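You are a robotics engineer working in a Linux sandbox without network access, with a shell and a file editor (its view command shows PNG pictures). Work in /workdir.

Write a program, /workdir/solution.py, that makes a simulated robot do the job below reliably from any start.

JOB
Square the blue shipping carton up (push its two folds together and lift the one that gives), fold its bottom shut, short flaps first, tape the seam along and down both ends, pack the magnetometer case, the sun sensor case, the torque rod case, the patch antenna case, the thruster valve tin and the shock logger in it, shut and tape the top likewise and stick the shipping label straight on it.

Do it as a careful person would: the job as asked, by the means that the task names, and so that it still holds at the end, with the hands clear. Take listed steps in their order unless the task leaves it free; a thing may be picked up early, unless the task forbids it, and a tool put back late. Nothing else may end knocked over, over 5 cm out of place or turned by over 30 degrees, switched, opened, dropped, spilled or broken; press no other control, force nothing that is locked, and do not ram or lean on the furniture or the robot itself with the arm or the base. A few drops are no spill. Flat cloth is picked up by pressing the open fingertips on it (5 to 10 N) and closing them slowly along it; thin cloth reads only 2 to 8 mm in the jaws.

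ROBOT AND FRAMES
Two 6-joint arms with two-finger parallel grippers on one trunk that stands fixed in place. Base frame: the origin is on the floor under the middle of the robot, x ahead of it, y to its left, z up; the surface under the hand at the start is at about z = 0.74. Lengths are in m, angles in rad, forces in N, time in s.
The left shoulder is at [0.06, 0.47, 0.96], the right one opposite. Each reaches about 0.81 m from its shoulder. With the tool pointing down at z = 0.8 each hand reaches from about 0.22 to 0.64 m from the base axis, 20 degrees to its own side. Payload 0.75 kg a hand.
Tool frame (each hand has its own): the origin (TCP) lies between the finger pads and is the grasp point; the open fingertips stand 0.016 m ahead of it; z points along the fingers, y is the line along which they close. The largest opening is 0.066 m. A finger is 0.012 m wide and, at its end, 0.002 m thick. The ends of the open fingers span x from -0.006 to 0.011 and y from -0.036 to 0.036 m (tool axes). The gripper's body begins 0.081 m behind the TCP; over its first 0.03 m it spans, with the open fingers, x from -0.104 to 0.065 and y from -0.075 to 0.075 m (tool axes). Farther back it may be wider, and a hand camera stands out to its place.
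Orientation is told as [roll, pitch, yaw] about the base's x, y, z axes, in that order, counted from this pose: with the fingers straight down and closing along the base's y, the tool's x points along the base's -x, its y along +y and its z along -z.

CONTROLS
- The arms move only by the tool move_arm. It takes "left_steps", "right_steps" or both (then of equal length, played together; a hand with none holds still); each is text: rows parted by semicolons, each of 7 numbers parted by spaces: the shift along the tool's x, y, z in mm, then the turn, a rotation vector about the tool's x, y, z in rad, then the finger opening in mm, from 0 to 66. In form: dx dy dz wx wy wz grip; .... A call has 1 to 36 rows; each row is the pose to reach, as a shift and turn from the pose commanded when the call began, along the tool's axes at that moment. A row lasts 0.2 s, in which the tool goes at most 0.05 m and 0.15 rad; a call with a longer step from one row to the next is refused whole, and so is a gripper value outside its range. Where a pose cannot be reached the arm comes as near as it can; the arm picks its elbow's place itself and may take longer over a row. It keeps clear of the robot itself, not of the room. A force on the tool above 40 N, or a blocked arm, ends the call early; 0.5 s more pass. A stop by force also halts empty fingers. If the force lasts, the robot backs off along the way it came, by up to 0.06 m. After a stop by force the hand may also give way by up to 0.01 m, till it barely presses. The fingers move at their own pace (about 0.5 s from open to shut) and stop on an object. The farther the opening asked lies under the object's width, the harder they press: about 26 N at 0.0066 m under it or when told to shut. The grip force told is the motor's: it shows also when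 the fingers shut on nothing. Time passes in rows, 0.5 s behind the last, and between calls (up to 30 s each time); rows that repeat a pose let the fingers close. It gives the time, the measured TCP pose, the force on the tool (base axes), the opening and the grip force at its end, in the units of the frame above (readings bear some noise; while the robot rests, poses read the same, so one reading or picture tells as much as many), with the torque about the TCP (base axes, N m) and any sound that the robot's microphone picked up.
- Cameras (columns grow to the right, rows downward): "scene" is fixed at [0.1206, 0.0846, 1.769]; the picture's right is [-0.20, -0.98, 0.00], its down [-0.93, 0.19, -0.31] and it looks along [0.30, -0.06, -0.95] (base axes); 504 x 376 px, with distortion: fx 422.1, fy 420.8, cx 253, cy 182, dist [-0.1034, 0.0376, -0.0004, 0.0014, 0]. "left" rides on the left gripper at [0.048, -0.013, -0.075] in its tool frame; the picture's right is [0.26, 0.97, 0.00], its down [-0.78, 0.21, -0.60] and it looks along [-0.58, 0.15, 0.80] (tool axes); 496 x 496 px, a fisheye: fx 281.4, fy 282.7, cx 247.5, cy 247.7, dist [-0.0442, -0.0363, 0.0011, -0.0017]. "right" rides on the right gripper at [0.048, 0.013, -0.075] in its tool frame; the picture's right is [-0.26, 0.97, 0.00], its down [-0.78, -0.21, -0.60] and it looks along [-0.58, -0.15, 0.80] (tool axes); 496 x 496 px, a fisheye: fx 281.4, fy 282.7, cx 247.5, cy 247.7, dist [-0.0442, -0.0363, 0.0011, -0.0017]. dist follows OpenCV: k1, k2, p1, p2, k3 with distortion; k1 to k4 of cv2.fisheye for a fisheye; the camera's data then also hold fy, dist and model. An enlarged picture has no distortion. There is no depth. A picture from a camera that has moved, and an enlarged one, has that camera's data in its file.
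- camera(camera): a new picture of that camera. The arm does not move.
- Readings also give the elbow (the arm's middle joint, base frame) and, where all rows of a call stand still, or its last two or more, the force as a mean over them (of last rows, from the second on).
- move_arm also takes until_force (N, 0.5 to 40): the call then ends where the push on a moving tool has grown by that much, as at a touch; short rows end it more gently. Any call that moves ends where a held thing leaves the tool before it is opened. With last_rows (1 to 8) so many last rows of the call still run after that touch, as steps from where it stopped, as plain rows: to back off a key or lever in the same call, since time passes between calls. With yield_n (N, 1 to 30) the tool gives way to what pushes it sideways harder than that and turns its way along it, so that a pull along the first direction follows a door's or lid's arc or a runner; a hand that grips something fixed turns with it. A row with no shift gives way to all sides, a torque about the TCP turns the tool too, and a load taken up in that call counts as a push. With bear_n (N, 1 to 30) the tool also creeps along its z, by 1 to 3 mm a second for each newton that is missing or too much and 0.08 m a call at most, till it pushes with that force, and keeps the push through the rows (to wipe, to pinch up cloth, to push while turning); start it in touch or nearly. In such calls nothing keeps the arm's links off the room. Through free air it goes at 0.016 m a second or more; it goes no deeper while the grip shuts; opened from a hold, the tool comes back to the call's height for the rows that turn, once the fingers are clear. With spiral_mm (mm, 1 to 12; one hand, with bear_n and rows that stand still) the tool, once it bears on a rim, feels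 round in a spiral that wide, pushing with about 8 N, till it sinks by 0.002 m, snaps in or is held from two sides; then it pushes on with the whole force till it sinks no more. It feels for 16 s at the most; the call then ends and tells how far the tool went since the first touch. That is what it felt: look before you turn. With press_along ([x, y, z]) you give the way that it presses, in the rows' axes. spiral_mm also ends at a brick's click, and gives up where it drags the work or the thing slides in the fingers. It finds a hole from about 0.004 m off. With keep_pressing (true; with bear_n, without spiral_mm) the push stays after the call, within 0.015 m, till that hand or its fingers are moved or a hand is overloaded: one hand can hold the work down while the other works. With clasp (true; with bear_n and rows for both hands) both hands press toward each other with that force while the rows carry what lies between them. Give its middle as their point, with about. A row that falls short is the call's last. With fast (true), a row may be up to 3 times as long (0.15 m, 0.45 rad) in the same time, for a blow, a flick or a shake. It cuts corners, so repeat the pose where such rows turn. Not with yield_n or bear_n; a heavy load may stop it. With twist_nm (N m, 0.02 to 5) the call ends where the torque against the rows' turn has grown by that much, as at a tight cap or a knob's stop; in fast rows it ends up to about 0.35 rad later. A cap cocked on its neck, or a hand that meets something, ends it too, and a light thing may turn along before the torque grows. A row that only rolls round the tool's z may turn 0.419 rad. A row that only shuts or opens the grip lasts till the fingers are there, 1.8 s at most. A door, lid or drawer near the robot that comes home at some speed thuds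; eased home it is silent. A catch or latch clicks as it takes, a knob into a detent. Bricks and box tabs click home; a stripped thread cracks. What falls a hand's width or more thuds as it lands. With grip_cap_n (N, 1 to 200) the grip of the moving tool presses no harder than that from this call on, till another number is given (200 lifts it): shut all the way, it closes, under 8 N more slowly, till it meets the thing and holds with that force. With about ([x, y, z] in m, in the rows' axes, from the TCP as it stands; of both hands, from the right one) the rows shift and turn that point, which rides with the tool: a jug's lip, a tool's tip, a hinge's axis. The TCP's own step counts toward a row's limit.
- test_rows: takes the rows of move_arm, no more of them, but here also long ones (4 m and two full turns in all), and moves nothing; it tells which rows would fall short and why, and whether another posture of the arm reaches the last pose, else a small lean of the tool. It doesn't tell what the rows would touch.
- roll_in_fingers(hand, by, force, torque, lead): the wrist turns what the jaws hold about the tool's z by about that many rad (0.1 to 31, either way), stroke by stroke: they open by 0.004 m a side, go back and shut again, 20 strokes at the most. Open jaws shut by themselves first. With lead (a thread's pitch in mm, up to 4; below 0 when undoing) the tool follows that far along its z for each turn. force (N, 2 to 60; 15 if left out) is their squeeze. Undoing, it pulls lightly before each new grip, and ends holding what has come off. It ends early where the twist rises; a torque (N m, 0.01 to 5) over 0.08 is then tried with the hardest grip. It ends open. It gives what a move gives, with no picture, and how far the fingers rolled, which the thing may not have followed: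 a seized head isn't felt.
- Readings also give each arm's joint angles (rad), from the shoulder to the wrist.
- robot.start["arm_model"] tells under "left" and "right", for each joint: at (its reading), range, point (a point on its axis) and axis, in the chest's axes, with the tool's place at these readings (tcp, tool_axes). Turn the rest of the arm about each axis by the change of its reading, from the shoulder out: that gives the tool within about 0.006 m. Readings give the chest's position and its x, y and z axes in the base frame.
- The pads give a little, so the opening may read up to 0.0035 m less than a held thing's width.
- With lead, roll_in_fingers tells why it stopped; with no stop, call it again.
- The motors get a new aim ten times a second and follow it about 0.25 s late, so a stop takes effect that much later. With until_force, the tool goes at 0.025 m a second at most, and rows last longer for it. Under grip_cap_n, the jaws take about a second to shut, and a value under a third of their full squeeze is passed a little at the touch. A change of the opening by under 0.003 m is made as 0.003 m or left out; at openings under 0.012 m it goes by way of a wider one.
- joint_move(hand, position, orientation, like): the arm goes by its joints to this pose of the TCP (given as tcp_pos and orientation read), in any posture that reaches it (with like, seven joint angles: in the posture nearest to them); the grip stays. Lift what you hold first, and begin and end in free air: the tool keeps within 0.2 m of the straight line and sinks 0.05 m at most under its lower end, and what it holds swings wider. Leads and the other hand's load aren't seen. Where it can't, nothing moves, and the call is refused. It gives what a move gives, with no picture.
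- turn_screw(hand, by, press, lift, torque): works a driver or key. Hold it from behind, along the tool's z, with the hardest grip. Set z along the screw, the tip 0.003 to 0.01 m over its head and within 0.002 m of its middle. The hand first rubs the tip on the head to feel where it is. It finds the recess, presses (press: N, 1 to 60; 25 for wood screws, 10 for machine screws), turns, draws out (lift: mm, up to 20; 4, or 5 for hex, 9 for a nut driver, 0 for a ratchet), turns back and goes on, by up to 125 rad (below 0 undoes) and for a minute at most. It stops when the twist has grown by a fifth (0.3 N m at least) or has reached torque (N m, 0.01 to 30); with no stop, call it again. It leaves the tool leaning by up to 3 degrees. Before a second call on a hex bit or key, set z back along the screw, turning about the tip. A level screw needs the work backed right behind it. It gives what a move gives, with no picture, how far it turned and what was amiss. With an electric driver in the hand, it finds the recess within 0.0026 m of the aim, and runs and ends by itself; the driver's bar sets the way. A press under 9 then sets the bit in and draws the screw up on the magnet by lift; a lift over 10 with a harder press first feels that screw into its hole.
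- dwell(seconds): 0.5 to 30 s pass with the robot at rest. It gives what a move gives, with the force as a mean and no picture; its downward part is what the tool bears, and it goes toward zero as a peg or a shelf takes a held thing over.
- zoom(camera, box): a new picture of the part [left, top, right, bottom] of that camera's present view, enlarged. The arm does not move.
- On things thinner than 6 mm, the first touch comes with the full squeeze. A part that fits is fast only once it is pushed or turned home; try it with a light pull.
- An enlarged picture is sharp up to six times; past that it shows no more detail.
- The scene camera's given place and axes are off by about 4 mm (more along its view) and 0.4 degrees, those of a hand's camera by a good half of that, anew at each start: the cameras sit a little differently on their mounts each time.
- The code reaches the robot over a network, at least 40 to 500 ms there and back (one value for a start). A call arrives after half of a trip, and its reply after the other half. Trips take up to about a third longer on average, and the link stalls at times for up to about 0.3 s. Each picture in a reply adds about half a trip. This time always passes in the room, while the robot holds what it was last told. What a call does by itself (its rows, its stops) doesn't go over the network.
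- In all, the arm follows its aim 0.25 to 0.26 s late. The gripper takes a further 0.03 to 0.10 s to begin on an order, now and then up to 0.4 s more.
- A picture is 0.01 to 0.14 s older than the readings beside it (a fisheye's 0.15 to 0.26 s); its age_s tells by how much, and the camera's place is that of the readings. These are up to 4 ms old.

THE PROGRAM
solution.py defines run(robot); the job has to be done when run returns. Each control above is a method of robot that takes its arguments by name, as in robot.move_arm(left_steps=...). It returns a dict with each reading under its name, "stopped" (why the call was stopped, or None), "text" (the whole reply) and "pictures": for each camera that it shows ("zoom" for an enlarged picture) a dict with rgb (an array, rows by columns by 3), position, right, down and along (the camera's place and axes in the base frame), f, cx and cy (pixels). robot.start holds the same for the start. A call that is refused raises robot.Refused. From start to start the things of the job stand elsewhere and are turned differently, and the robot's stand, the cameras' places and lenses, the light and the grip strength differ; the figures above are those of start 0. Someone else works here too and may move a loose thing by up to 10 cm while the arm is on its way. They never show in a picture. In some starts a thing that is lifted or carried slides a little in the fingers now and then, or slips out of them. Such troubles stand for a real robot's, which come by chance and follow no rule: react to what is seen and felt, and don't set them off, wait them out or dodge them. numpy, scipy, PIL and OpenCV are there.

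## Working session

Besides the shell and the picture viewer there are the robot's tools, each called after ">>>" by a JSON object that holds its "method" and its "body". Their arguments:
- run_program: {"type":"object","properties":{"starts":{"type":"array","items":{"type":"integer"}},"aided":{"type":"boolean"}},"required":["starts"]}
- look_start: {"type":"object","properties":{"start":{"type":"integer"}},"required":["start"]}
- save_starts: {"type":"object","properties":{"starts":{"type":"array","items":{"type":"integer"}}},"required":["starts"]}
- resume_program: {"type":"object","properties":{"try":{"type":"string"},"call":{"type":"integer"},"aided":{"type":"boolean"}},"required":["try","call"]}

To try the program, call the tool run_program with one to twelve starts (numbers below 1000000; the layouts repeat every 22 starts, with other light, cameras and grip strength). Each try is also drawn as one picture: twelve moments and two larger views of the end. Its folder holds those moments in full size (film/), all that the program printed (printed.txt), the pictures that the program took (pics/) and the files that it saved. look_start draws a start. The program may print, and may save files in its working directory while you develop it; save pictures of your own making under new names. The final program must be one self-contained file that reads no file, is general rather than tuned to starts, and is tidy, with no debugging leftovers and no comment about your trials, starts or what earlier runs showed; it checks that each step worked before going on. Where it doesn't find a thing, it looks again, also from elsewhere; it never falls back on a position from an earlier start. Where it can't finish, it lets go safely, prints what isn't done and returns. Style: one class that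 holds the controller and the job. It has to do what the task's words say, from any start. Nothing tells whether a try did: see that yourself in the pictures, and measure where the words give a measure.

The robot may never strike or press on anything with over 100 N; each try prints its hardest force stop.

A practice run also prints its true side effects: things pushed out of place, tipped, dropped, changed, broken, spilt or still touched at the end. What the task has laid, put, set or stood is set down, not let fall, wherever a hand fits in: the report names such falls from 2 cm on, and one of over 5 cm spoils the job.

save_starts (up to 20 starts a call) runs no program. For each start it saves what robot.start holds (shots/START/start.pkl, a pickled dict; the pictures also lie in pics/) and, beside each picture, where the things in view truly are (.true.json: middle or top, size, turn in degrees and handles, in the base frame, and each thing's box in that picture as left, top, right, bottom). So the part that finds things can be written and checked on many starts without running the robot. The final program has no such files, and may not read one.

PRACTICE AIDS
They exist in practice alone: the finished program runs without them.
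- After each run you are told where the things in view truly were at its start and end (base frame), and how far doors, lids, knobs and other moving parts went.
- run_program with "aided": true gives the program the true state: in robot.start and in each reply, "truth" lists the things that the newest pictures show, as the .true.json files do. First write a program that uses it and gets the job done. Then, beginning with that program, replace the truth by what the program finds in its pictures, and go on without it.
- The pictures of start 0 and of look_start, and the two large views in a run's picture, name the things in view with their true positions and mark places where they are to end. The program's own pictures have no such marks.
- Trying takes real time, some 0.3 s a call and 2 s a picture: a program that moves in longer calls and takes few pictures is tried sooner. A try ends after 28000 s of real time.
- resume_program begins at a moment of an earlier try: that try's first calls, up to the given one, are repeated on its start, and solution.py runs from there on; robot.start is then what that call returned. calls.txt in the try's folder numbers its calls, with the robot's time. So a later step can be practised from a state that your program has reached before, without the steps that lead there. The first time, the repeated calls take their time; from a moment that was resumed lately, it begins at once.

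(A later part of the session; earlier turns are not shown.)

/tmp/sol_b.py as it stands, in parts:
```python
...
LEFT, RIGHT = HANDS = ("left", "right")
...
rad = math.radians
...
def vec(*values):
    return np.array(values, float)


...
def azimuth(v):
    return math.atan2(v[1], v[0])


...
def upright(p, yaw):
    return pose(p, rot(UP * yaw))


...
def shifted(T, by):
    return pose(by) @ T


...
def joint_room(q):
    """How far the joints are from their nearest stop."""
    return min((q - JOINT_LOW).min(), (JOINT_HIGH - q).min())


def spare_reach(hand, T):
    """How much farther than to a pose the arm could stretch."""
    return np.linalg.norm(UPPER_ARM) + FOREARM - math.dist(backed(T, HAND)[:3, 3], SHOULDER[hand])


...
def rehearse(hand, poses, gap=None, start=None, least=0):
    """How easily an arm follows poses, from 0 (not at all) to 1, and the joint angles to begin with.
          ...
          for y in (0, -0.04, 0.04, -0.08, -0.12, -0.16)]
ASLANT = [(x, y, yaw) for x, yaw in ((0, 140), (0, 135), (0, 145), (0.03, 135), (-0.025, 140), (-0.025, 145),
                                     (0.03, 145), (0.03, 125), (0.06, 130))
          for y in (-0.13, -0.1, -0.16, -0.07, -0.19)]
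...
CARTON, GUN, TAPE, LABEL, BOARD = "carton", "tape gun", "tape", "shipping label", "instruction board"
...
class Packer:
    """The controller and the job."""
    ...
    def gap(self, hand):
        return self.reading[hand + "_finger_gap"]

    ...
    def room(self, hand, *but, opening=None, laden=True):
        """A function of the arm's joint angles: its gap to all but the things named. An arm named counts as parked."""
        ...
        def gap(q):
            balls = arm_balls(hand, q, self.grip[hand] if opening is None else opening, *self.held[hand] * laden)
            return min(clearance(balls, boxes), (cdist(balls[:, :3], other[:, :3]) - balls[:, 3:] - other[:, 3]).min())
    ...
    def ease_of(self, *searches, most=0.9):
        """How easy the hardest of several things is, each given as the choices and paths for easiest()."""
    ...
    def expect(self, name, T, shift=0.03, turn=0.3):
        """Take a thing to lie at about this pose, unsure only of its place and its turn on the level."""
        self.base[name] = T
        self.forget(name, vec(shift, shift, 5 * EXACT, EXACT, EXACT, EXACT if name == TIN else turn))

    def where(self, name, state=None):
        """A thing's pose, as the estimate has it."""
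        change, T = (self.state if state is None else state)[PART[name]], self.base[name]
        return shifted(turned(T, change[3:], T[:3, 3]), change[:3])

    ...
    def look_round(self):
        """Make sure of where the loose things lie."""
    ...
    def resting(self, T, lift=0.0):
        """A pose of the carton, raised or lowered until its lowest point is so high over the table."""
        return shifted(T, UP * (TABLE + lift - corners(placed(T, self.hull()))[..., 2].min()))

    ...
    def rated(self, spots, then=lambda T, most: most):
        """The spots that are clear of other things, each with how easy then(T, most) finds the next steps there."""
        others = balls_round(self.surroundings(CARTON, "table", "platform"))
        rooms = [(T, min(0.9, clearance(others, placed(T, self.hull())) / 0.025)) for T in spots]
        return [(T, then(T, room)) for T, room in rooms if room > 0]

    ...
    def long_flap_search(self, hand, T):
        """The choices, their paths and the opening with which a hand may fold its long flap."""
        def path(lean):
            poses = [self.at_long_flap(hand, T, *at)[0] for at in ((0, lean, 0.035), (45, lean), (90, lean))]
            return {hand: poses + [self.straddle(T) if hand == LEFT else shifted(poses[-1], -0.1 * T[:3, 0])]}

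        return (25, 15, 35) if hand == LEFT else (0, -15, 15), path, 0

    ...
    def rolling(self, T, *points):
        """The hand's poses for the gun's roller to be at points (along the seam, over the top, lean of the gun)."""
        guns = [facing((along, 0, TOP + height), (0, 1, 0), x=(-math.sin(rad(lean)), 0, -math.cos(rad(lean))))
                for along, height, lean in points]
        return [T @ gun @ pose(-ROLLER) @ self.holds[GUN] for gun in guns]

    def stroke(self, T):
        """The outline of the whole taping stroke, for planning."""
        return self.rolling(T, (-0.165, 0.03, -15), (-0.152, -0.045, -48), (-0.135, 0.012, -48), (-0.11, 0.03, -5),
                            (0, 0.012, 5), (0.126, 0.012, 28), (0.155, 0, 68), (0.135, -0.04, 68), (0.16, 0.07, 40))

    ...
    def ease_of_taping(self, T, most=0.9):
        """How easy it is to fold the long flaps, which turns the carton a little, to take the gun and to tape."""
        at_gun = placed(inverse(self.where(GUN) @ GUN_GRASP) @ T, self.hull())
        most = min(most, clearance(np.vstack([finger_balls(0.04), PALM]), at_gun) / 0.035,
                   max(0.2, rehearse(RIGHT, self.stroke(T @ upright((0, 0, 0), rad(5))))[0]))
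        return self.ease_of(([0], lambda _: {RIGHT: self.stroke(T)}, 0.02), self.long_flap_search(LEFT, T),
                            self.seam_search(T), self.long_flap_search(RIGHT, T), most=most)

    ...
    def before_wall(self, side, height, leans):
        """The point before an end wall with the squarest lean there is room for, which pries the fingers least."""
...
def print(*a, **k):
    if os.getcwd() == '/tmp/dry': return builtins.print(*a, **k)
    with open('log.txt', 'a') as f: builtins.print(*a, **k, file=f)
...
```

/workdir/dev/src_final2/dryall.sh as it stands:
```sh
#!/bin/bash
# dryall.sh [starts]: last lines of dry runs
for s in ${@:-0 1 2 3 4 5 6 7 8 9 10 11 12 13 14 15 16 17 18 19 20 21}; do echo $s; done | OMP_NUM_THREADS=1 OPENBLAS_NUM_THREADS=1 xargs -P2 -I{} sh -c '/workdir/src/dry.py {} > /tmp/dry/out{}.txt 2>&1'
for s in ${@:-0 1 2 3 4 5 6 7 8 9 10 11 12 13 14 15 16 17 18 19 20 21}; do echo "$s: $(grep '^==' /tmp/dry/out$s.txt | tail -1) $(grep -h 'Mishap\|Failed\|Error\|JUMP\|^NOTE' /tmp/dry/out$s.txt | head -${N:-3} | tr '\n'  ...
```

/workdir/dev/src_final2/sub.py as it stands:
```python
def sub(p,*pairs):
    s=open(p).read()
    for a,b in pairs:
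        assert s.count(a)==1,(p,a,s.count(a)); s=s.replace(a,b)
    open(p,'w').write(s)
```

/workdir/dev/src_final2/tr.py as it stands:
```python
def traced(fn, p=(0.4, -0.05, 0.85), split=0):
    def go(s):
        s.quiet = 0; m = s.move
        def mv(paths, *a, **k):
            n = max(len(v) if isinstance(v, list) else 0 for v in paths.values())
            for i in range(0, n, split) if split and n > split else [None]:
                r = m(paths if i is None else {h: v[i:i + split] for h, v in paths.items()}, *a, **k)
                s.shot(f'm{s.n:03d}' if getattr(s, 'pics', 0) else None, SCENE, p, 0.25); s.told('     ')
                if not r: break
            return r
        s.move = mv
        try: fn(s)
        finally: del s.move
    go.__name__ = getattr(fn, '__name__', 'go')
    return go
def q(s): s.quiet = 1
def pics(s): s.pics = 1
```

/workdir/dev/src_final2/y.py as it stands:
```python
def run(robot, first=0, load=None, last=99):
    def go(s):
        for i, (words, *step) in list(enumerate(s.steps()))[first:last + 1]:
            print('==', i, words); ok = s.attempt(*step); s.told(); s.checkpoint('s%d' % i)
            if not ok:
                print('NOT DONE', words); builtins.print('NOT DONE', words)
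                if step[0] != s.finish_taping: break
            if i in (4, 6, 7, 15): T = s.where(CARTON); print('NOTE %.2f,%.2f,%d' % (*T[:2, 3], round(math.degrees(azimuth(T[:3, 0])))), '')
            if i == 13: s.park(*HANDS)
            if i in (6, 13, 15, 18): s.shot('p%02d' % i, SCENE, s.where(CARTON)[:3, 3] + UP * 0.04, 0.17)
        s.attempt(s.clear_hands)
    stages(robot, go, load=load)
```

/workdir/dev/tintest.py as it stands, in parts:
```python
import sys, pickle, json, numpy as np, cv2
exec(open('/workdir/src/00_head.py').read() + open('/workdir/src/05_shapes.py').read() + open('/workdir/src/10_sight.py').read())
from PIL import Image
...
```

>>> {"method": "run_program", "body": {"starts": [231,209,212,222]}}

```text
start 231: the program ran to its end; ended at 2520 s after 984 calls; force stops 0; side effects: none; picture: runs/162_start231/film.png
truly, at the start (base frame, m): blue shipping carton middle [0.359, 0.024, 0.742], turned -90.0 degrees; magnetometer case middle [0.535, 0.258, 0.754], turned 8.0 degrees; blue shipping carton inside top [0.315, 0.024, 0.828], turned -90.0 degrees; sun sensor case middle [0.304, 0.269, 0.753], turned 49.0 degrees; torque rod case middle [0.592, 0.075, 0.754], turned -15.0 degrees; patch antenna case middle [0.317, 0.369, 0.751], turned -156.0 degrees; thruster valve tin middle [0.58, 0.157, 0.756], turned 120.0 degrees; shock logger middle [0.413, 0.256, 0.75], turned 60.0 degrees; shipping label middle [0.75, -0.351, 0.815], turned -60.0 degrees; blue shipping carton back bottom flap middle [0.265, -0.146, 0.752], turned to 0.0 degrees (shut 90.0, open 0.0); blue shipping carton back wall middle [0.359, -0.146, 0.752], turned to 178.0 degrees (shut 90.0, open 0.0); blue shipping carton front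 bottom flap middle [0.265, 0.024, 0.742], turned to 0.0 degrees (shut 90.0, open 0.0); blue shipping carton left bottom flap middle [0.269, 0.059, 0.749], turned to 0.0 degrees (shut 90.0, open 0.0); blue shipping carton left wall middle [0.359, 0.059, 0.749], turned to 2.0 degrees (shut 90.0, open 0.0); blue shipping carton back top flap middle [0.453, -0.147, 0.752], turned to 0.0 degrees (shut 90.0, open 0.0); blue shipping carton front top flap middle [0.453, 0.023, 0.742], turned to 0.0 degrees (shut 90.0, open 0.0)
truly, at the end (base frame, m): blue shipping carton middle [0.379, -0.06, 0.792], turned -33.0 degrees; magnetometer case middle [0.41, -0.142, 0.761], turned 144.0 degrees; blue shipping carton inside top [0.332, -0.132, 0.748], turned -33.0 degrees; sun sensor case middle [0.349, -0.097, 0.758], turned -33.0 degrees; patch antenna case middle [0.286, -0.055, 0.758], turned 62.0 degrees; thruster valve tin middle [0.291, -0.153, 0.762], turned 176.0 degrees; shock logger middle [0.246, -0.116, 0.757], turned -32.0 degrees; shipping label middle [0.75, -0.351, 0.815], turned -60.0 degrees
truly, parts that move: blue shipping carton back bottom flap turns from 90 (shut) to 0 (open) degrees: 0 at the start, -0.6 to 90.3 on the way, 90 at the end; blue shipping carton back wall turns from 90 (shut) to 0 (open) degrees: 178 at the start, 45 to 178 on the way, 88.7 at the end; blue shipping carton front bottom flap turns from 90 (shut) to 0 (open) degrees: 0 at the start, -0.1 to 90.3 on the way, 90 at the end; blue shipping carton left bottom flap turns from 90 (shut) to 0 (open) degrees: 0 at the start, 0 to 150 on the way, 89.8 at the end; blue shipping carton left wall turns from 90 (shut) to 0 (open) degrees: 2 at the start, 2 to 92.1 on the way, 91.3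 at the end; blue shipping carton back top flap turns from 90 (shut) to 0 (open) degrees: 0 at the start, -0.7 to 90.3 on the way, 88.1 at the end; blue shipping carton front top flap turns from 90 (shut) to 0 (open) degrees: 0 at the start, -0.4 to 90.3 on the way, 90.3 at the end; blue shipping carton left top flap turns from 90 (shut) to 0 (open) degrees: 0 at the start, 0 to 143.6 on the way, 90 at the end
NOT DONE put the gun back and check the tape

start 209: the program ran to its end; ended at 1590 s after 598 calls; force stops 0; side effects: none; picture: runs/162_start209/film.png
truly, at the start (base frame, m): blue shipping carton middle [0.359, 0.024, 0.742], turned -90.0 degrees; magnetometer case middle [0.535, 0.258, 0.754], turned 8.0 degrees; blue shipping carton inside top [0.315, 0.024, 0.828], turned -90.0 degrees; sun sensor case middle [0.304, 0.269, 0.753], turned 49.0 degrees; torque rod case middle [0.592, 0.075, 0.754], turned -15.0 degrees; patch antenna case middle [0.317, 0.369, 0.751], turned -156.0 degrees; thruster valve tin middle [0.58, 0.157, 0.756], turned 120.0 degrees; shock logger middle [0.413, 0.256, 0.75], turned 60.0 degrees; shipping label middle [0.75, -0.351, 0.815], turned -60.0 degrees; blue shipping carton back bottom flap middle [0.265, -0.146, 0.752], turned to 0.0 degrees (shut 90.0, open 0.0); blue shipping carton back wall middle [0.359, -0.146, 0.752], turned to 178.0 degrees (shut 90.0, open 0.0); blue shipping carton front bottom flap middle [0.265, 0.024, 0.742], turned to 0.0 degrees (shut 90.0, open 0.0); blue shipping carton left bottom flap middle [0.269, 0.059, 0.749], turned to 0.0 degrees (shut 90.0, open 0.0); blue shipping carton left wall middle [0.359, 0.059, 0.749], turned to 2.0 degrees (shut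 90.0, open 0.0); blue shipping carton back top flap middle [0.453, -0.147, 0.752], turned to 0.0 degrees (shut 90.0, open 0.0); blue shipping carton front top flap middle [0.453, 0.023, 0.742], turned to 0.0 degrees (shut 90.0, open 0.0)
truly, at the end (base frame, m): blue shipping carton middle [0.374, -0.057, 0.792], turned -32.0 degrees; magnetometer case middle [0.41, -0.139, 0.761], turned 145.0 degrees; sun sensor case middle [0.344, -0.093, 0.758], turned -32.0 degrees; torque rod case middle [0.365, -0.19, 0.761], turned -27.0 degrees; patch antenna case middle [0.282, -0.056, 0.758], turned 64.0 degrees; shock logger middle [0.244, -0.115, 0.757], turned -31.0 degrees; shipping label middle [0.75, -0.351, 0.815], turned -60.0 degrees
truly, parts that move: blue shipping carton back bottom flap turns from 90 (shut) to 0 (open) degrees: 0 at the start, 0 to 90.3 on the way, 90 at the end; blue shipping carton back wall turns from 90 (shut) to 0 (open) degrees: 178 at the start, 45 to 178 on the way, 89.2 at the end; blue shipping carton front bottom flap turns from 90 (shut) to 0 (open) degrees: 0 at the start, 0 to 90.3 on the way, 90 at the end; blue shipping carton left bottom flap turns from 90 (shut) to 0 (open) degrees: 0 at the start, 0 to 149.5 on the way, 89.8 at the end; blue shipping carton left wall turns from 90 (shut) to 0 (open) degrees: 2 at the start, 2 to 92.1 on the way, 90.8 at the end; blue shipping carton back top flap turns from 90 (shut) to 0 (open) degrees: 0 at the start, -1.6 to 90.3 on the way, 89.9 at the end; blue shipping carton front top flap turns from 90 (shut) to 0 (open) degrees: 0 at the start, -0.1 to 90.3 on the way, 90.3 at the end; blue shipping carton left top flap turns from 90 (shut) to 0 (open) degrees: 0 at the start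, 0 to 143.6 on the way, 90 at the end

start 212: the program ran to its end; ended at 1449 s after 577 calls; force stops 0; side effects: none; picture: runs/162_start212/film.png
truly, at the start (base frame, m): blue shipping carton middle [0.348, 0.043, 0.742], turned -75.0 degrees; magnetometer case middle [0.558, 0.056, 0.754], turned -70.0 degrees; blue shipping carton inside top [0.305, 0.032, 0.828], turned -75.0 degrees; sun sensor case middle [0.383, 0.255, 0.753], turned -149.0 degrees; torque rod case middle [0.477, 0.344, 0.754], turned 107.0 degrees; patch antenna case middle [0.612, 0.172, 0.751], turned -87.0 degrees; thruster valve tin middle [0.632, 0.355, 0.756], turned 150.0 degrees; shock logger middle [0.367, 0.363, 0.75], turned -15.0 degrees; shipping label middle [0.734, -0.352, 0.815], turned -64.0 degrees; blue shipping carton back bottom flap middle [0.301, -0.145, 0.752], turned to 0.0 degrees (shut 90.0, open 0.0); blue shipping carton front bottom flap middle [0.257, 0.019, 0.742], turned to 0.0 degrees (shut 90.0, open 0.0); blue shipping carton left top flap middle [0.426, 0.1, 0.749], turned to 0.0 degrees (shut 90.0, open 0.0); blue shipping carton back wall middle [0.391, -0.121, 0.752], turned to 178.0 degrees (shut 90.0, open 0.0); blue shipping carton left bottom flap middle [0.252, 0.054, 0.749], turned to 0.0 degrees (shut 90.0, open 0.0); blue shipping carton left wall middle [0.339, 0.077, 0.749], turned to 2.0 degrees (shut 90.0, open 0.0); blue shipping carton front top flap middle [0.438, 0.067, 0.742], turned to 0.0 degrees (shut 90.0, open 0.0)
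truly, at the end (base frame, m): blue shipping carton middle [0.376, -0.003, 0.792], turned -35.0 degrees; blue shipping carton inside top [0.326, -0.074, 0.748], turned -35.0 degrees; sun sensor case middle [0.348, -0.034, 0.758], turned 144.0 degrees; torque rod case middle [0.366, -0.131, 0.761], turned 151.0 degrees; patch antenna case middle [0.29, 0.006, 0.758], turned 145.0 degrees; thruster valve tin middle [0.299, -0.088, 0.761], turned 17.0 degrees; shock logger middle [0.247, -0.049, 0.757], turned -33.0 degrees; shipping label middle [0.734, -0.352, 0.815], turned -64.0 degrees
truly, parts that move: blue shipping carton back bottom flap turns from 90 (shut) to 0 (open) degrees: 0 at the start, 0 to 90.3 on the way, 90 at the end; blue shipping carton front bottom flap turns from 90 (shut) to 0 (open) degrees: 0 at the start, 0 to 90.3 on the way, 90 at the end; blue shipping carton left top flap turns from 90 (shut) to 0 (open) degrees: 0 at the start, 0 to 143.6 on the way, 90 at the end; blue shipping carton back wall turns from 90 (shut) to 0 (open) degrees: 178 at the start, 45 to 178 on the way, 89.3 at the end; blue shipping carton left bottom flap turns from 90 (shut) to 0 (open) degrees: 0 at the start, 0 to 148.7 on the way, 89.8 at the end; blue shipping carton left wall turns from 90 (shut) to 0 (open) degrees: 2 at the start, 2 to 99.1 on the way, 90.7 at the end; blue shipping carton front top flap turns from 90 (shut) to 0 (open) degrees: 0 at the start, -2.1 to 90.3 on the way, 90.3 at the end; blue shipping carton back top flap turns from 90 (shut) to 0 (open) degrees: 0 at the start, -0.6 to 90.3 on the way, 90 at the end

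start 222: the program ran to its end; ended at 1329 s after 553 calls; force stops 0; side effects: none; picture: runs/162_start222/film.png
truly, at the start (base frame, m): blue shipping carton middle [0.418, 0.073, 0.742], turned -103.0 degrees; magnetometer case middle [0.372, 0.307, 0.754], turned 64.0 degrees; blue shipping carton inside top [0.374, 0.082, 0.828], turned -103.0 degrees; sun sensor case middle [0.615, 0.26, 0.753], turned -177.0 degrees; torque rod case middle [0.668, 0.43, 0.754], turned -19.0 degrees; patch antenna case middle [0.534, 0.287, 0.751], turned 175.0 degrees; thruster valve tin middle [0.454, 0.323, 0.756], turned -95.0 degrees; shock logger middle [0.411, 0.509, 0.75], turned -163.0 degrees; shipping label middle [0.696, -0.346, 0.815], turned -66.0 degrees; blue shipping carton back bottom flap middle [0.288, -0.072, 0.752], turned to 0.0 degrees (shut 90.0, open 0.0); blue shipping carton back wall middle [0.38, -0.093, 0.752], turned to 178.0 degrees (shut 90.0, open 0.0); blue shipping carton front bottom flap middle [0.326, 0.093, 0.742], turned to 0.0 degrees (shut 90.0, open 0.0); blue shipping carton left bottom flap middle [0.338, 0.127, 0.749], turned to 0.0 degrees (shut 90.0, open 0.0); blue shipping carton left wall middle [0.426, 0.107, 0.749], turned to 2.0 degrees (shut 90.0, open 0.0); blue shipping carton back top flap middle [0.471, -0.114, 0.752], turned to 0.0 degrees (shut 90.0, open 0.0); blue shipping carton front top flap middle [0.509, 0.052, 0.742], turned to 0.0 degrees (shut 90.0, open 0.0)
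truly, at the end (base frame, m): blue shipping carton middle [0.376, -0.024, 0.792], turned -32.0 degrees; magnetometer case middle [0.409, -0.106, 0.761], turned 145.0 degrees; blue shipping carton inside top [0.329, -0.097, 0.748], turned -32.0 degrees; sun sensor case middle [0.347, -0.064, 0.758], turned 147.0 degrees; torque rod case middle [0.361, -0.159, 0.761], turned -30.0 degrees; patch antenna case middle [0.281, -0.02, 0.758], turned 63.0 degrees; thruster valve tin middle [0.292, -0.12, 0.762], turned -47.0 degrees; shock logger middle [0.238, -0.077, 0.757], turned 142.0 degrees; shipping label middle [0.696, -0.346, 0.815], turned -66.0 degrees
truly, parts that move: blue shipping carton back bottom flap turns from 90 (shut) to 0 (open) degrees: 0 at the start, -0.4 to 90.3 on the way, 90 at the end; blue shipping carton back wall turns from 90 (shut) to 0 (open) degrees: 178 at the start, 45 to 178 on the way, 89.4 at the end; blue shipping carton front bottom flap turns from 90 (shut) to 0 (open) degrees: 0 at the start, 0 to 90.3 on the way, 90 at the end; blue shipping carton left bottom flap turns from 90 (shut) to 0 (open) degrees: 0 at the start, 0 to 149.7 on the way, 89.8 at the end; blue shipping carton left wall turns from 90 (shut) to 0 (open) degrees: 2 at the start, 2 to 92.1 on the way, 90.6 at the end; blue shipping carton back top flap turns from 90 (shut) to 0 (open) degrees: 0 at the start, -3.2 to 90.3 on the way, 90 at the end; blue shipping carton front top flap turns from 90 (shut) to 0 (open) degrees: 0 at the start, -0.3 to 90.3 on the way, 90.3 at the end; blue shipping carton left top flap turns from 90 (shut) to 0 (open) degrees: 0 at the start, 0 to 143.6 on the way, 90 at the end
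```

```bash
cd /workdir; for s in 231 209 212 222; do echo "#### $s"; grep "^END\|^NOTE\|^WALL" runs/162_start$s/log.txt | tail -n +5| cut -c1-150; done; for s in 231 209; do echo "### $s"; awk '/^== 14/{f=1} f' runs/162_start$s/log.txt | grep -B6 -A19 "^LEAN \[ 0.155 -0.005" | sed 's/| l .*| r/| r/' | cut -c1-150 | head -54; done
```

```text
#### 231
NOTE 0.42,0.04,91 
WALL aim [ 0.119 -0.048 66.   ] roller [ 0.127 -0.004 -0.044] slant 43.2 ['snap', 'rip']
END left BARE 613
WALL aim [ 0.119 -0.048 66.   ] roller [ 0.126 -0.006 -0.046] slant 45.3 ['snap', 'rip']
END left BARE 699
END left BARE 706
WALL aim [ 0.116 -0.048 66.   ] roller [ 0.123 -0.006 -0.045] slant 44.5 ['snap', 'rip']
END left BARE 793
END left BARE 800
WALL aim [ 0.116 -0.048 66.   ] roller [ 0.123 -0.006 -0.045] slant 40.0 ['snap', 'rip']
END left BARE 887
END left BARE 894
WALL aim [ 0.113 -0.048 66.   ] roller [ 0.122 -0.005 -0.046] slant 44.5 ['snap', 'rip', 'snap', 'rip', 'snap', 'rip']
END left BARE 982
NOTE 0.33,-0.13,147 
#### 209
NOTE 0.42,0.04,91 
WALL aim [ 0.116 -0.048 66.   ] roller [ 0.128 -0.004 -0.045] slant 42.9 ['rip', 'snap', 'rip']
END left taped 589
END right taped 596
NOTE 0.33,-0.13,148 
#### 212
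NOTE 0.36,-0.00,92 
WALL aim [ 0.116 -0.048 66.   ] roller [ 0.126 -0.001 -0.046] slant 42.8 ['rip', 'snap', 'rip']
END left taped 568
END right taped 575
NOTE 0.33,-0.07,146 
#### 222
NOTE 0.35,-0.00,92 
WALL aim [ 0.116 -0.048 66.   ] roller [ 0.13  -0.006 -0.041] slant 43.6 ['rip']
END left taped 544
END right taped 551
NOTE 0.33,-0.10,147 
### 231
[573] t=1365 mv | r [ 0.379 -0.159  1.043] e[ 4  1 15] F[6 2 5] g22.1/21
[574] t=1370 mv | r [ 0.379 -0.159  1.043] e[ 3  1 15] F[4 2 4] g22.1/21
[575] t=1373 mv | r [ 0.378 -0.159  1.042] e[ 3  1 15] F[4 2 3] g22.1/20
      <576 rip, rip, rip, rip, rip>
      <577 rip>
[578] t=1394 mv | r [0.094 0.036 1.015] e[-1  1 -1] F[ 3 -7 -5] g21.8/21
LEAN [ 0.155 -0.005 70.   ]
LEAN [ 0.155 -0.048 66.   ]
[579] t=1400 mv | r [0.064 0.059 0.933] e[1 2 1] F[ 5 -8 -2] g21.8/21
  [581] fit tape right 0.72 [0.099 0.025 0.934] -36.5  [ 0.   0.1 -0.1 -0.6  1.1  3. ]
[582] t=1403 mv | r [0.069 0.054 0.93 ] e[ 0  1 -4] F[-4  9 -7] g21.8/20
[583] t=1405 mv | r [0.081 0.046 0.93 ] e[ 0  1 -3] F[-4  8 -8] g21.8/21
[584] t=1406 mv | r [0.083 0.045 0.93 ] e[-1  1 -3] F[-4  8 -8] g21.8/21
[585] t=1407 mv | r [0.083 0.043 0.93 ] e[-3  1 -3] F[-4  8 -7] g21.8/21
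[586] t=1408 mv | r [0.084 0.042 0.93 ] e[-4  1 -3] F[-6 10 -7] g21.8/21
[587] t=1409 mv | r [0.086 0.04  0.931] e[-5  1 -2] F[-7 10 -6] g22.2/21
      <588 snap, rip>
[588] t=1412 mv | r [0.095 0.037 0.908] e[-5  4  7] F[-3  2  4] g22.7/20
WALL aim [ 0.119 -0.048 66.   ] roller [ 0.127 -0.004 -0.044] slant 43.2 ['snap', 'rip']
[589] t=1417 mv | r [0.101 0.036 0.94 ] e[2 3 0] F[-1  4 -7] g21.8/21
      <590 snap>
[590] t=1421 mv | r [0.116 0.023 1.077] e[-1  2 -1] F[-1  1 -8] g21.8/21
[591] t=1423 mv | r [0.116 0.023 1.078] e[-1  2  0] F[-1  1 -8] g21.8/21
  easiest hold the carton [0, 10] {'l': (0.98, [-1.4, 0.6, 1.4, 0.7, 0.8, -1.2])}
[594] t=1440 mv | r [ 0.516 -0.256  1.068] e[2 0 1] F[-7 -1 -7] g21.8/21
  [595] fit carton scene 0.87 [ 0.322 -0.13   0.792] 145.7 [90. 90. 90. 90. 89.] 
--
[658] t=1602 mv | r [ 0.381 -0.157  1.042] e[ 3  1 13] F[6 2 4] g22.1/21
[660] t=1611 mv | r [ 0.379 -0.157  1.042] e[ 2  1 14] F[4 1 2] g22.1/21
[661] t=1613 mv | r [ 0.379 -0.157  1.042] e[ 2  1 13] F[3 2 2] g22.1/21
      <662 rip, rip, rip, rip, rip>
      <663 rip>
[664] t=1635 mv | r [0.095 0.036 1.015] e[-1  2  0] F[ 3 -7 -5] g21.8/20
LEAN [ 0.155 -0.005 70.   ]
LEAN [ 0.155 -0.048 66.   ]
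[665] t=1640 mv | r [0.066 0.057 0.931] e[ 2  2 -1] F[ 5 -8 -3] g21.8/21
  [667] fit tape right 0.64 [0.099 0.024 0.932] -35.7  [ 0.   0.1 -0.1 -0.5  1.1  3. ]
[668] t=1644 mv | r [0.07  0.053 0.929] e[ 0  1 -3] F[-3  7 -7] g21.8/21
[669] t=1645 mv | r [0.082 0.044 0.929] e[ 0  0 -4] F[-3  8 -7] g21.8/21
[670] t=1646 mv | r [0.084 0.043 0.929] e[-1  1 -4] F[-3  9 -7] g21.8/21
[671] t=1647 mv | r [0.084 0.041 0.929] e[-2  1 -3] F[-5  9 -7] g21.8/21
[672] t=1648 mv | r [0.086 0.04  0.929] e[-4  1 -3] F[-6  9 -7] g22.0/21
[673] t=1649 mv | r [0.087 0.039 0.931] e[-4  2 -2] F[-6 10 -7] g22.2/21
      <674 snap, rip>
[674] t=1652 mv | r [0.098 0.035 0.906] e[-3  4  6] F[-4  3  3] g22.8/21
WALL aim [ 0.119 -0.048 66.   ] roller [ 0.126 -0.006 -0.046] slant 45.3 ['snap', 'rip']
[675] t=1658 mv | r [0.102 0.034 0.939] e[2 3 0] F[ 0  3 -6] g21.8/21
      <676 snap>
[676] t=1662 mv | r [0.118 0.021 1.075] e[ 0  2 -1] F[-1  2 -7] g21.8/21
[677] t=1663 mv | r [0.117 0.021 1.076] e[0 2 0] F[-1  2 -7] g21.8/21
  easiest hold the carton [0, 10] {'l': (0.98, [-1.4, 0.6, 1.4, 0.7, 0.8, -1.2])}
[680] t=1680 mv | r [ 0.518 -0.253  1.066] e[2 0 1] F[-7 -1 -7] g21.8/21
  [681] fit carton scene 0.84 [ 0.324 -0.131  0.792] 146.0 [89. 90. 90. 90. 89.] 
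--
### 209
[548] t=1435 mv | r [ 0.386 -0.161  1.042] e[ 4  1 15] F[5 2 4] g21.7/32
[549] t=1440 mv | r [ 0.386 -0.161  1.042] e[ 3  1 16] F[3 1 2] g21.7/32
[550] t=1443 mv | r [ 0.386 -0.161  1.042] e[ 3  1 16] F[4 1 2] g21.7/32
      <551 rip, rip, rip, rip, rip, rip>
      <552 rip>
[553] t=1465 mv | r [0.097 0.026 1.017] e[-1  1  0] F[ 4 -7 -5] g21.7/32
LEAN [ 0.155 -0.005 70.   ]
LEAN [ 0.155 -0.048 66.   ]
[554] t=1470 mv | r [0.068 0.049 0.937] e[2 1 4] F[ 4 -4  0] g21.7/32
  [556] fit tape right 0.77 [0.1   0.014 0.937] -36.0  [-0.4 -0.  -0.  -0.7  1.1  2.4]
[557] t=1474 mv | r [0.073 0.046 0.931] e[ 1  1 -3] F[-4  8 -8] g21.7/32
[558] t=1476 mv | r [0.084 0.038 0.932] e[ 0  0 -2] F[-4  7 -8] g21.7/32
[559] t=1477 mv | r [0.085 0.036 0.932] e[-1  1 -2] F[-4  7 -7] g21.7/32
[560] t=1478 mv | r [0.087 0.036 0.931] e[-2  2 -3] F[-6  8 -7] g21.7/32
[561] t=1480 mv | r [0.087 0.034 0.933] e[-4  2 -2] F[-7  8 -7] g21.7/32
      <562 rip>
[562] t=1481 mv | r [0.088 0.033 0.933] e[-6  3 -1] F[-8  9 -6] g21.7/33
[563] t=1482 mv | r [0.089 0.031 0.933] e[-7  3 -1] F[-7  8 -6] g21.8/33
      <564 rip, snap, rip>
[564] t=1485 mv | r [0.098 0.028 0.91 ] e[-7  5  7] F[-5  3  4] g22.1/33
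WALL aim [ 0.116 -0.048 66.   ] roller [ 0.128 -0.004 -0.045] slant 42.9 ['rip', 'snap', 'rip']
[565] t=1491 mv | r [0.104 0.027 0.941] e[2 2 0] F[ 1  2 -7] g21.7/32
      <566 snap>
[566] t=1495 mv | r [0.121 0.014 1.077] e[ 1  1 -1] F[ 0  0 -8] g21.7/32
[567] t=1497 mv | r [0.121 0.014 1.078] e[0 1 0] F[ 0  3 -8] g21.7/32
  easiest hold the carton [0, 10] {'l': (0.98, [-1.4, 0.6, 1.3, 0.7, 0.8, -1.2])}
```

```bash
cd /workdir; cp dev/final2.py solution.py; cd src; grep -n "^def rehearse" -A30 *.py | cut -d- -f3-; grep -n "^def spare_reach" -A8 *.py | cut -d- -f3-;  grep -n "^def joint_room" -A5 *.py | cut -d- -f3-; awk '/^== 14/{f=1} f' ../runs/162_start231/log.txt | grep -i "easiest\|fit tape\|fit carton" | head -24 | cut -c1-170; cat > /tmp/probe.py <<'E'
_bw = Packer.before_wall
def bw(s, side, height, leans):
    if side > 0 and s.lower_flaps:
        T0 = s.where(CARTON)
        for x, y, yaw in ((.325,-.13,147),(.325,-.10,147),(.325,-.07,146),(.32,-.08,148),(.35,-.13,142),(.35,-.13,147),(.35,-.10,147),(.35,-.07,147),(.35,-.10,142)):
            T = s.resting(upright((x, y, 0), rad(yaw))); s.expect(CARTON, T); gap = s.room(RIGHT, *HANDS, CARTON, laden=False); out = []
            for lean in (82, 78, 74, 70):
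                P = s.rolling(T, (0.155, height, lean), (0.135, height - 0.005, lean))
                e, q = rehearse(RIGHT, P, gap); e0, q0 = rehearse(RIGHT, P)
                out.append('%d: e%.2f/%.2f reach %.3f jr %s gap %s' % (lean, e, e0, spare_reach(RIGHT, P[0]), None if q0 is None else '%.2f' % joint_room(q0), None if q0 is None else '%.3f' % gap(q0)))
            builtins.print('SPOT', x, y, yaw, ' | '.join(out))
        sys.exit()
    return _bw(s, side, height, leans)
Packer.before_wall = bw
E
cat [0-8][0-9]_*.py dev.py tr.py y.py /tmp/probe.py > /tmp/sol_b.py; SOL=/tmp/sol_b.py N=4 ./dryall.sh 11 >/dev/null; grep -h "^SPOT\|Error" /tmp/dry/out11.txt
```

```text
00_head.py:192:def rehearse(hand, poses, gap=None, start=None, least=0):
    """How easily an arm follows poses, from 0 (not at all) to 1, and the joint angles to begin with.

    What counts is the least of its room in the joints, its spare reach, the bend of its wrist and its gap to things.
    """
    best, steps = (0, None), [(poses[0], True)]
    for A, B in zip(poses, poses[1:]):
        parts = 1 + int(np.dot(apart(A, B), (16, 4)))
        steps += [(blend(A, B, k / parts), False) for k in range(1, parts)] + [(B, True)]
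    for q in postures(hand, poses[0]) if start is None else [start]:
        first, ease = q, 1 - 0.01 * np.abs(q[3::2]).sum()
        for T, key in steps:
            q = solve(hand, T, q)
            if q is None:
                break
            ease = min(ease, joint_room(q) / 0.3, spare_reach(hand, T) / 0.04, q[4] * np.sign(first[4]) / 0.25,
                       gap(q) / 0.02 if gap and key else 1)
            if ease <= max(best[0], least):
                break
        else:
            best = ease, first
    return best


def drag(hand, q, side, load):
    """How far each motor's aim has to lead its joint to bear the arm's weight and a load, and to beat friction."""
    T, points, axes = chain(hand, q)
    masses = (((points[1] + points[2]) / 2, 1.2, 2), ((points[2] + points[3]) / 2, 0.9, 3), (points[3], 0.5, 4),
              (apply(T, (-0.01, 0, 0.08 - HAND)), 0.9, 6))
    weight = sum((np.cross(at - points, -9.81 * mass * UP) * axes).sum(1) * (np.arange(6) < borne_by)
                 for at, mass, borne_by in masses)
00_head.py:164:def spare_reach(hand, T):
    """How much farther than to a pose the arm could stretch."""
    return np.linalg.norm(UPPER_ARM) + FOREARM - math.dist(backed(T, HAND)[:3, 3], SHOULDER[hand])


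def postures(hand, T):
    """The two sets of joint angles that give a fingertip pose, or none if it is too far or too near."""
    w = backed(T, HAND)[:3, 3] - SHOULDER[hand]
    d, upper, crank = np.linalg.norm(w), np.linalg.norm(UPPER_ARM), math.atan2(UPPER_ARM[0], UPPER_ARM[2])
00_head.py:159:def joint_room(q):
    """How far the joints are from their nearest stop."""
    return min((q - JOINT_LOW).min(), (JOINT_HIGH - q).min())


def spare_reach(hand, T):
  [492] fit carton scene 0.92 [0.422 0.039 0.792] 91.2 [89.  1.  3.  0.  2.] 
  easiest fold the short flaps 0 {'l': (0.99, [-0.3, 0.3, 2.0, -1.0, 0.9, 0.4])}
  easiest fold the short flaps 0 {'r': (0.99, [0.5, 0.4, 1.8, 1.0, 0.8, -0.2])}
  [496] fit carton left 0.86 [0.423 0.039 0.792] 90.3 [88.  1.  3.  1.  2.] [-0.1  0.1  0.  -0.3 -0.3  3. ]
  [498] fit carton right 0.88 [0.426 0.039 0.792] 90.8 [89.  1.  3.  2.  2.] [ 0.1  0.1 -0.1 -0.6  0.8  2.9]
  [505] fit carton scene 0.95 [0.421 0.037 0.792] 91.4 [88.  1. 85.  0. 85.] 
  [506] fit tape scene 0.69 [ 0.474 -0.352  0.769] -2.4  
  easiest hold the carton T {'l': (0.99, [-0.6, 0.6, 1.0, -0.3, 1.3, 1.0])}
  easiest hold the carton T {'r': (0.99, [0.9, 0.3, 1.5, 0.3, 1.1, -0.8])}
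  [510] fit carton left 0.87 [0.421 0.038 0.792] 91.5 [88.  1. 85.  1. 85.] [-0.  -0.  -0.  -0.4 -0.2  2.9]
  [512] fit carton right 0.94 [0.421 0.038 0.792] 91.4 [88.  1. 85.  1. 85.] [ 0.1  0.1 -0.1 -0.4  1.   3. ]
  [522] fit carton scene 0.93 [ 0.324 -0.129  0.792] 145.0 [88.  2. 85.  2. 85.] 
  easiest fold the long flaps 25 {'l': (0.99, [-0.8, 0.5, 1.6, -0.9, 0.6, 0.3])}
  easiest fold the long flaps -15 {'r': (0.99, [0.7, -0.4, 2.6, 1.1, 0.5, 0.3])}
  [526] fit carton left 0.96 [ 0.324 -0.13   0.792] 144.6 [88.  2. 85.  2. 85.] [-0.   0.2  0.1 -0.2 -0.3  2.9]
  [528] fit carton right 0.94 [ 0.323 -0.131  0.792] 144.9 [88.  3. 85.  1. 85.] [ 0.1  0.2 -0.2 -0.4  1.2  3.2]
  [534] fit carton scene 0.98 [ 0.322 -0.131  0.792] 145.2 [90. 90. 90. 90. 90.] 
  [535] fit tape scene 0.79 [ 0.474 -0.351  0.769] -2.4  
  easiest reach the tape gun T {'r': (0.49, [0.3, 0.3, 1.9, 0.0, 1.0, -2.8])}
  [538] fit tape right 0.77 [ 0.474 -0.35   0.769] -2.8  [ 0.1  0.2 -0.1 -0.4  1.   3. ]
  [547] fit tape right 0.79 [ 0.536 -0.353  0.91 ] -4.1  [ 0.1  0.1 -0.1 -0.4  1.1  3. ]
  easiest reach the tape gun T {'r': (0.51, [0.3, 0.3, 1.9, 0.0, 1.0, -2.8])}
  [553] fit tape right 0.69 [ 0.57  -0.305  0.839] 145.3  [ 0.1  0.1 -0.1 -0.5  1.   3. ]
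  [566] fit tape right 0.80 [ 0.463 -0.227  1.012] 148.3  [ 0.1  0.1 -0.1 -0.5  1.   3. ]
SPOT 0.325 -0.13 147 82: e0.00/0.79 reach 0.066 jr 0.24 gap -0.007 | 78: e0.00/0.98 reach 0.073 jr 0.30 gap -0.002 | 74: e0.25/0.98 reach 0.079 jr 0.37 gap 0.005 | 70: e0.65/0.98 reach 0.087 jr 0.43 gap 0.013
SPOT 0.325 -0.1 147 82: e0.00/0.43 reach 0.038 jr 0.13 gap -0.007 | 78: e0.00/0.66 reach 0.045 jr 0.20 gap -0.002 | 74: e0.25/0.89 reach 0.052 jr 0.27 gap 0.005 | 70: e0.65/0.98 reach 0.059 jr 0.33 gap 0.013
SPOT 0.325 -0.07 146 82: e0.00/0.00 reach 0.004 jr None gap None | 78: e0.00/0.00 reach 0.010 jr None gap None | 74: e0.30/0.30 reach 0.017 jr 0.09 gap 0.008 | 70: e0.57/0.57 reach 0.024 jr 0.17 gap 0.015
SPOT 0.32 -0.08 148 82: e0.00/0.20 reach 0.025 jr 0.06 gap -0.014 | 78: e0.00/0.45 reach 0.031 jr 0.13 gap -0.009 | 74: e0.00/0.69 reach 0.038 jr 0.21 gap -0.002 | 70: e0.28/0.93 reach 0.045 jr 0.28 gap 0.006
SPOT 0.35 -0.13 142 82: e0.00/0.48 reach 0.042 jr 0.14 gap -0.002 | 78: e0.41/0.71 reach 0.048 jr 0.21 gap 0.013 | 74: e0.93/0.93 reach 0.055 jr 0.28 gap 0.030 | 70: e0.98/0.98 reach 0.062 jr 0.35 gap 0.047
SPOT 0.35 -0.13 147 82: e0.00/0.90 reach 0.076 jr 0.27 gap -0.002 | 78: e0.41/0.98 reach 0.082 jr 0.33 gap 0.013 | 74: e0.98/0.98 reach 0.089 jr 0.40 gap 0.030 | 70: e0.98/0.98 reach 0.096 jr 0.46 gap 0.038
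SPOT 0.35 -0.1 147 82: e0.00/0.56 reach 0.048 jr 0.17 gap -0.002 | 78: e0.41/0.78 reach 0.054 jr 0.23 gap 0.013 | 74: e0.98/0.98 reach 0.060 jr 0.30 gap 0.030 | 70: e0.98/0.98 reach 0.067 jr 0.37 gap 0.038
SPOT 0.35 -0.07 147 82: e0.00/0.00 reach 0.019 jr None gap None | 78: e0.35/0.35 reach 0.026 jr 0.10 gap 0.013 | 74: e0.59/0.59 reach 0.032 jr 0.18 gap 0.030 | 70: e0.83/0.83 reach 0.039 jr 0.25 gap 0.038
SPOT 0.35 -0.1 142 82: e0.00/0.00 reach 0.013 jr None gap None | 78: e0.23/0.23 reach 0.020 jr 0.07 gap 0.013 | 74: e0.49/0.49 reach 0.026 jr 0.15 gap 0.030 | 70: e0.75/0.75 reach 0.033 jr 0.22 gap 0.047
```

```bash
cd /workdir; for d in runs/162_start* runs/160_start*; do echo "$(basename $d) grip $(grep -A3 '^LEAN \[ 0.155 -0.048' $d/log.txt | grep -o 'g2[0-9.]*/[0-9]*' | tail -1) $(grep '^LEAN \[ 0.155 -0.005\|^END left\|^NOTE 0.3[0-9],-0.[0-9]*,1[234]' $d/log.txt | sed 's/LEAN \[ 0.155 -0.005//; s/END left//; s/NOTE//' | tr -s ' \n' ' ' | cut -c1-130)"; done
cd src; PYTHONPATH=. python3 - <<'E'
from sub import sub
sub('05_shapes.py', '''(-0.025, 140), (-0.025, 145),
                                     (0.03, 145), (0.03, 125), (0.06, 130))''', '''(-0.01, 143), (-0.025, 140),
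                                     (-0.025, 145), (0.03, 145), (0.03, 125), (0.06, 130))''')
sub('65_tape.py', '''        return self.ease_of(([0], lambda _: {RIGHT: self.stroke(T)}, 0.02), self.long_flap_search(LEFT, T),
''', '''        if self.lower_flaps:  # over the platform, the hand needs room to lead the gun squarely to the left wall
            square = self.rolling(T @ upright((0, 0, 0), rad(2.5)), (0.155, -0.005, 78), (0.135, -0.01, 78))
            most = min(most, 0.4 + self.ease_of(([0], lambda _: {RIGHT: square}, 0.02)))
        return self.ease_of(([0], lambda _: {RIGHT: self.stroke(T)}, 0.02), self.long_flap_search(LEFT, T),
''')
E
cat > /tmp/probe.py <<'E'
_so = Packer.slide_open
def so(s, places, ease):
    if ease == s.ease_of_taping and s.lower_flaps:
        s.expect(GUN, shifted(s.where(GUN), vec(*eval(os.environ.get('DG', '0,0')), 0)))
        s.look_round(); T0 = s.where(CARTON); out = []
        spots = s.rated(s.spots(places), ease)
        for T, e in sorted(spots, key=lambda t: -t[1])[:6]:
            s.expect(CARTON, T @ upright((0,0,0), rad(2))); hold = s.holds[GUN]
            l = [int(Packer.before_wall(s, 1, h, (82, 78, 74, 70, 66, 62))[2]) for h in (-0.005, -0.048)]
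            builtins.print('SPOT %.3f %.2f %d ease %.2f leans' % (*T[:2, 3], round(math.degrees(azimuth(T[:3, 0]))), e), l)
        s.expect(CARTON, T0); _so(s, places, ease); T = s.where(CARTON)
        builtins.print('SPOT chosen %.3f %.2f %d' % (*T[:2, 3], round(math.degrees(azimuth(T[:3, 0])))), 'edge', s.edge, 'gun', s.where(GUN)[:2, 3]); sys.exit()
    return _so(s, places, ease)
Packer.slide_open = so
E
cat [0-8][0-9]_*.py dev.py tr.py y.py /tmp/probe.py > /tmp/sol_b.py; DG=-0.012,-0.008 SOL=/tmp/sol_b.py N=4 ./dryall.sh 2 11 14 0 >/dev/null; for s in 2 11 14 0; do echo "-- $s"; grep -h "^SPOT\|Error" /tmp/dry/out$s.txt; done
```

```text
162_start209 grip g21.7/32  78. ] taped 253 0.33,-0.13,141 70. ] taped 589 0.33,-0.13,148 
162_start212 grip g21.8/23  66. ] taped 249 0.32,-0.06,146 70. ] taped 568 0.33,-0.07,146 
162_start222 grip g21.6/29  66. ] taped 233 0.33,-0.09,148 70. ] taped 544 0.33,-0.10,147 
162_start231 grip g21.8/21  66. ] taped 290 0.32,-0.12,143 70. ] BARE 613 70. ] BARE 699 BARE 706 66. ] BARE 793 BARE 800 66. ] BARE 887 BARE 894 70. ] BARE 
160_start1061 grip g21.7/24  82. ] taped 239 0.35,-0.14,136 78. ] taped 572 0.35,-0.13,142 
160_start147 grip g21.7/23  70. ] taped 232 0.32,-0.12,143 78. ] taped 648 0.35,-0.13,143 
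160_start156 grip g21.7/21  66. ] taped 247 0.32,-0.08,148 66. ] BARE 555 70. ] taped 646 0.33,-0.10,148 
160_start175 grip g21.8/23  82. ] taped 272 0.34,-0.15,138 78. ] taped 610 0.35,-0.13,142 
160_start198 grip g21.7/22  82. ] taped 250 0.35,-0.15,136 78. ] taped 567 0.35,-0.14,144 
160_start208 grip g21.8/21  82. ] taped 292 0.35,-0.14,139 78. ] taped 604 0.35,-0.13,142 
160_start214 grip g21.8/22  82. ] taped 270 0.35,-0.15,137 78. ] taped 578 0.35,-0.13,142 
160_start215 grip g21.7/32  82. ] taped 297 0.35,-0.14,138 78. ] taped 614 0.35,-0.13,142 
160_start216 grip g21.8/32  82. ] taped 248 0.35,-0.15,138 78. ] taped 570 0.35,-0.13,142 
160_start217 grip g21.6/33  70. ] taped 229 0.33,-0.11,145 78. ] taped 556 0.35,-0.12,143 
160_start218 grip g21.7/32  82. ] taped 270 0.35,-0.14,138 78. ] taped 603 0.35,-0.13,143 
160_start227 grip g21.8/21  78. ] taped 254 0.33,-0.11,143 78. ] taped 623 0.35,-0.13,141 
-- 2
SPOT 0.325 -0.10 145 ease 0.90 leans [70, 66]
SPOT 0.350 -0.10 140 ease 0.59 leans [74, 66]
SPOT 0.325 -0.13 145 ease 0.55 leans [70, 66]
SPOT 0.325 -0.07 145 ease 0.52 leans [70, 66]
SPOT 0.325 -0.13 140 ease 0.46 leans [78, 66]
SPOT 0.350 -0.13 140 ease 0.44 leans [78, 66]
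SPOT chosen 0.325 -0.10 145 edge 0.2440000000000001 gun [ 0.431 -0.349]
-- 11
SPOT 0.325 -0.13 145 ease 0.90 leans [70, 66]
SPOT 0.325 -0.10 145 ease 0.90 leans [70, 66]
SPOT 0.325 -0.13 140 ease 0.88 leans [78, 66]
SPOT 0.350 -0.13 140 ease 0.79 leans [78, 66]
SPOT 0.325 -0.16 140 ease 0.79 leans [78, 66]
SPOT 0.325 -0.16 145 ease 0.66 leans [70, 66]
SPOT chosen 0.325 -0.13 140 edge 0.18200000000000005 gun [ 0.476 -0.349]
-- 14
SPOT 0.325 -0.07 145 ease 0.52 leans [70, 66]
SPOT 0.350 -0.10 145 ease 0.29 leans [78, 66]
SPOT 0.325 -0.10 145 ease 0.25 leans [70, 66]
SPOT 0.350 -0.07 145 ease 0.22 leans [74, 66]
SPOT 0.380 -0.10 145 ease 0.20 leans [78, 66]
SPOT 0.380 -0.07 145 ease 0.20 leans [78, 66]
SPOT chosen 0.325 -0.07 145 edge 0.2480000000000001 gun [ 0.422 -0.313]
-- 0
SPOT 0.350 -0.13 140 ease 0.90 leans [78, 66]
SPOT 0.350 -0.16 140 ease 0.90 leans [78, 66]
SPOT 0.350 -0.16 135 ease 0.90 leans [78, 66]
SPOT 0.350 -0.19 135 ease 0.90 leans [78, 66]
SPOT 0.380 -0.16 135 ease 0.90 leans [78, 66]
SPOT 0.325 -0.19 140 ease 0.90 leans [78, 66]
SPOT chosen 0.350 -0.13 140 edge 0.20200000000000007 gun [ 0.408 -0.42 ]
Traceback (most recent call last):
  File "<stdin>", line 2, in <module>
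  File "/workdir/src/sub.py", line 3, in sub
    for a,b in pairs:
        ^^^
ValueError: too many values to unpack (expected 2)
```

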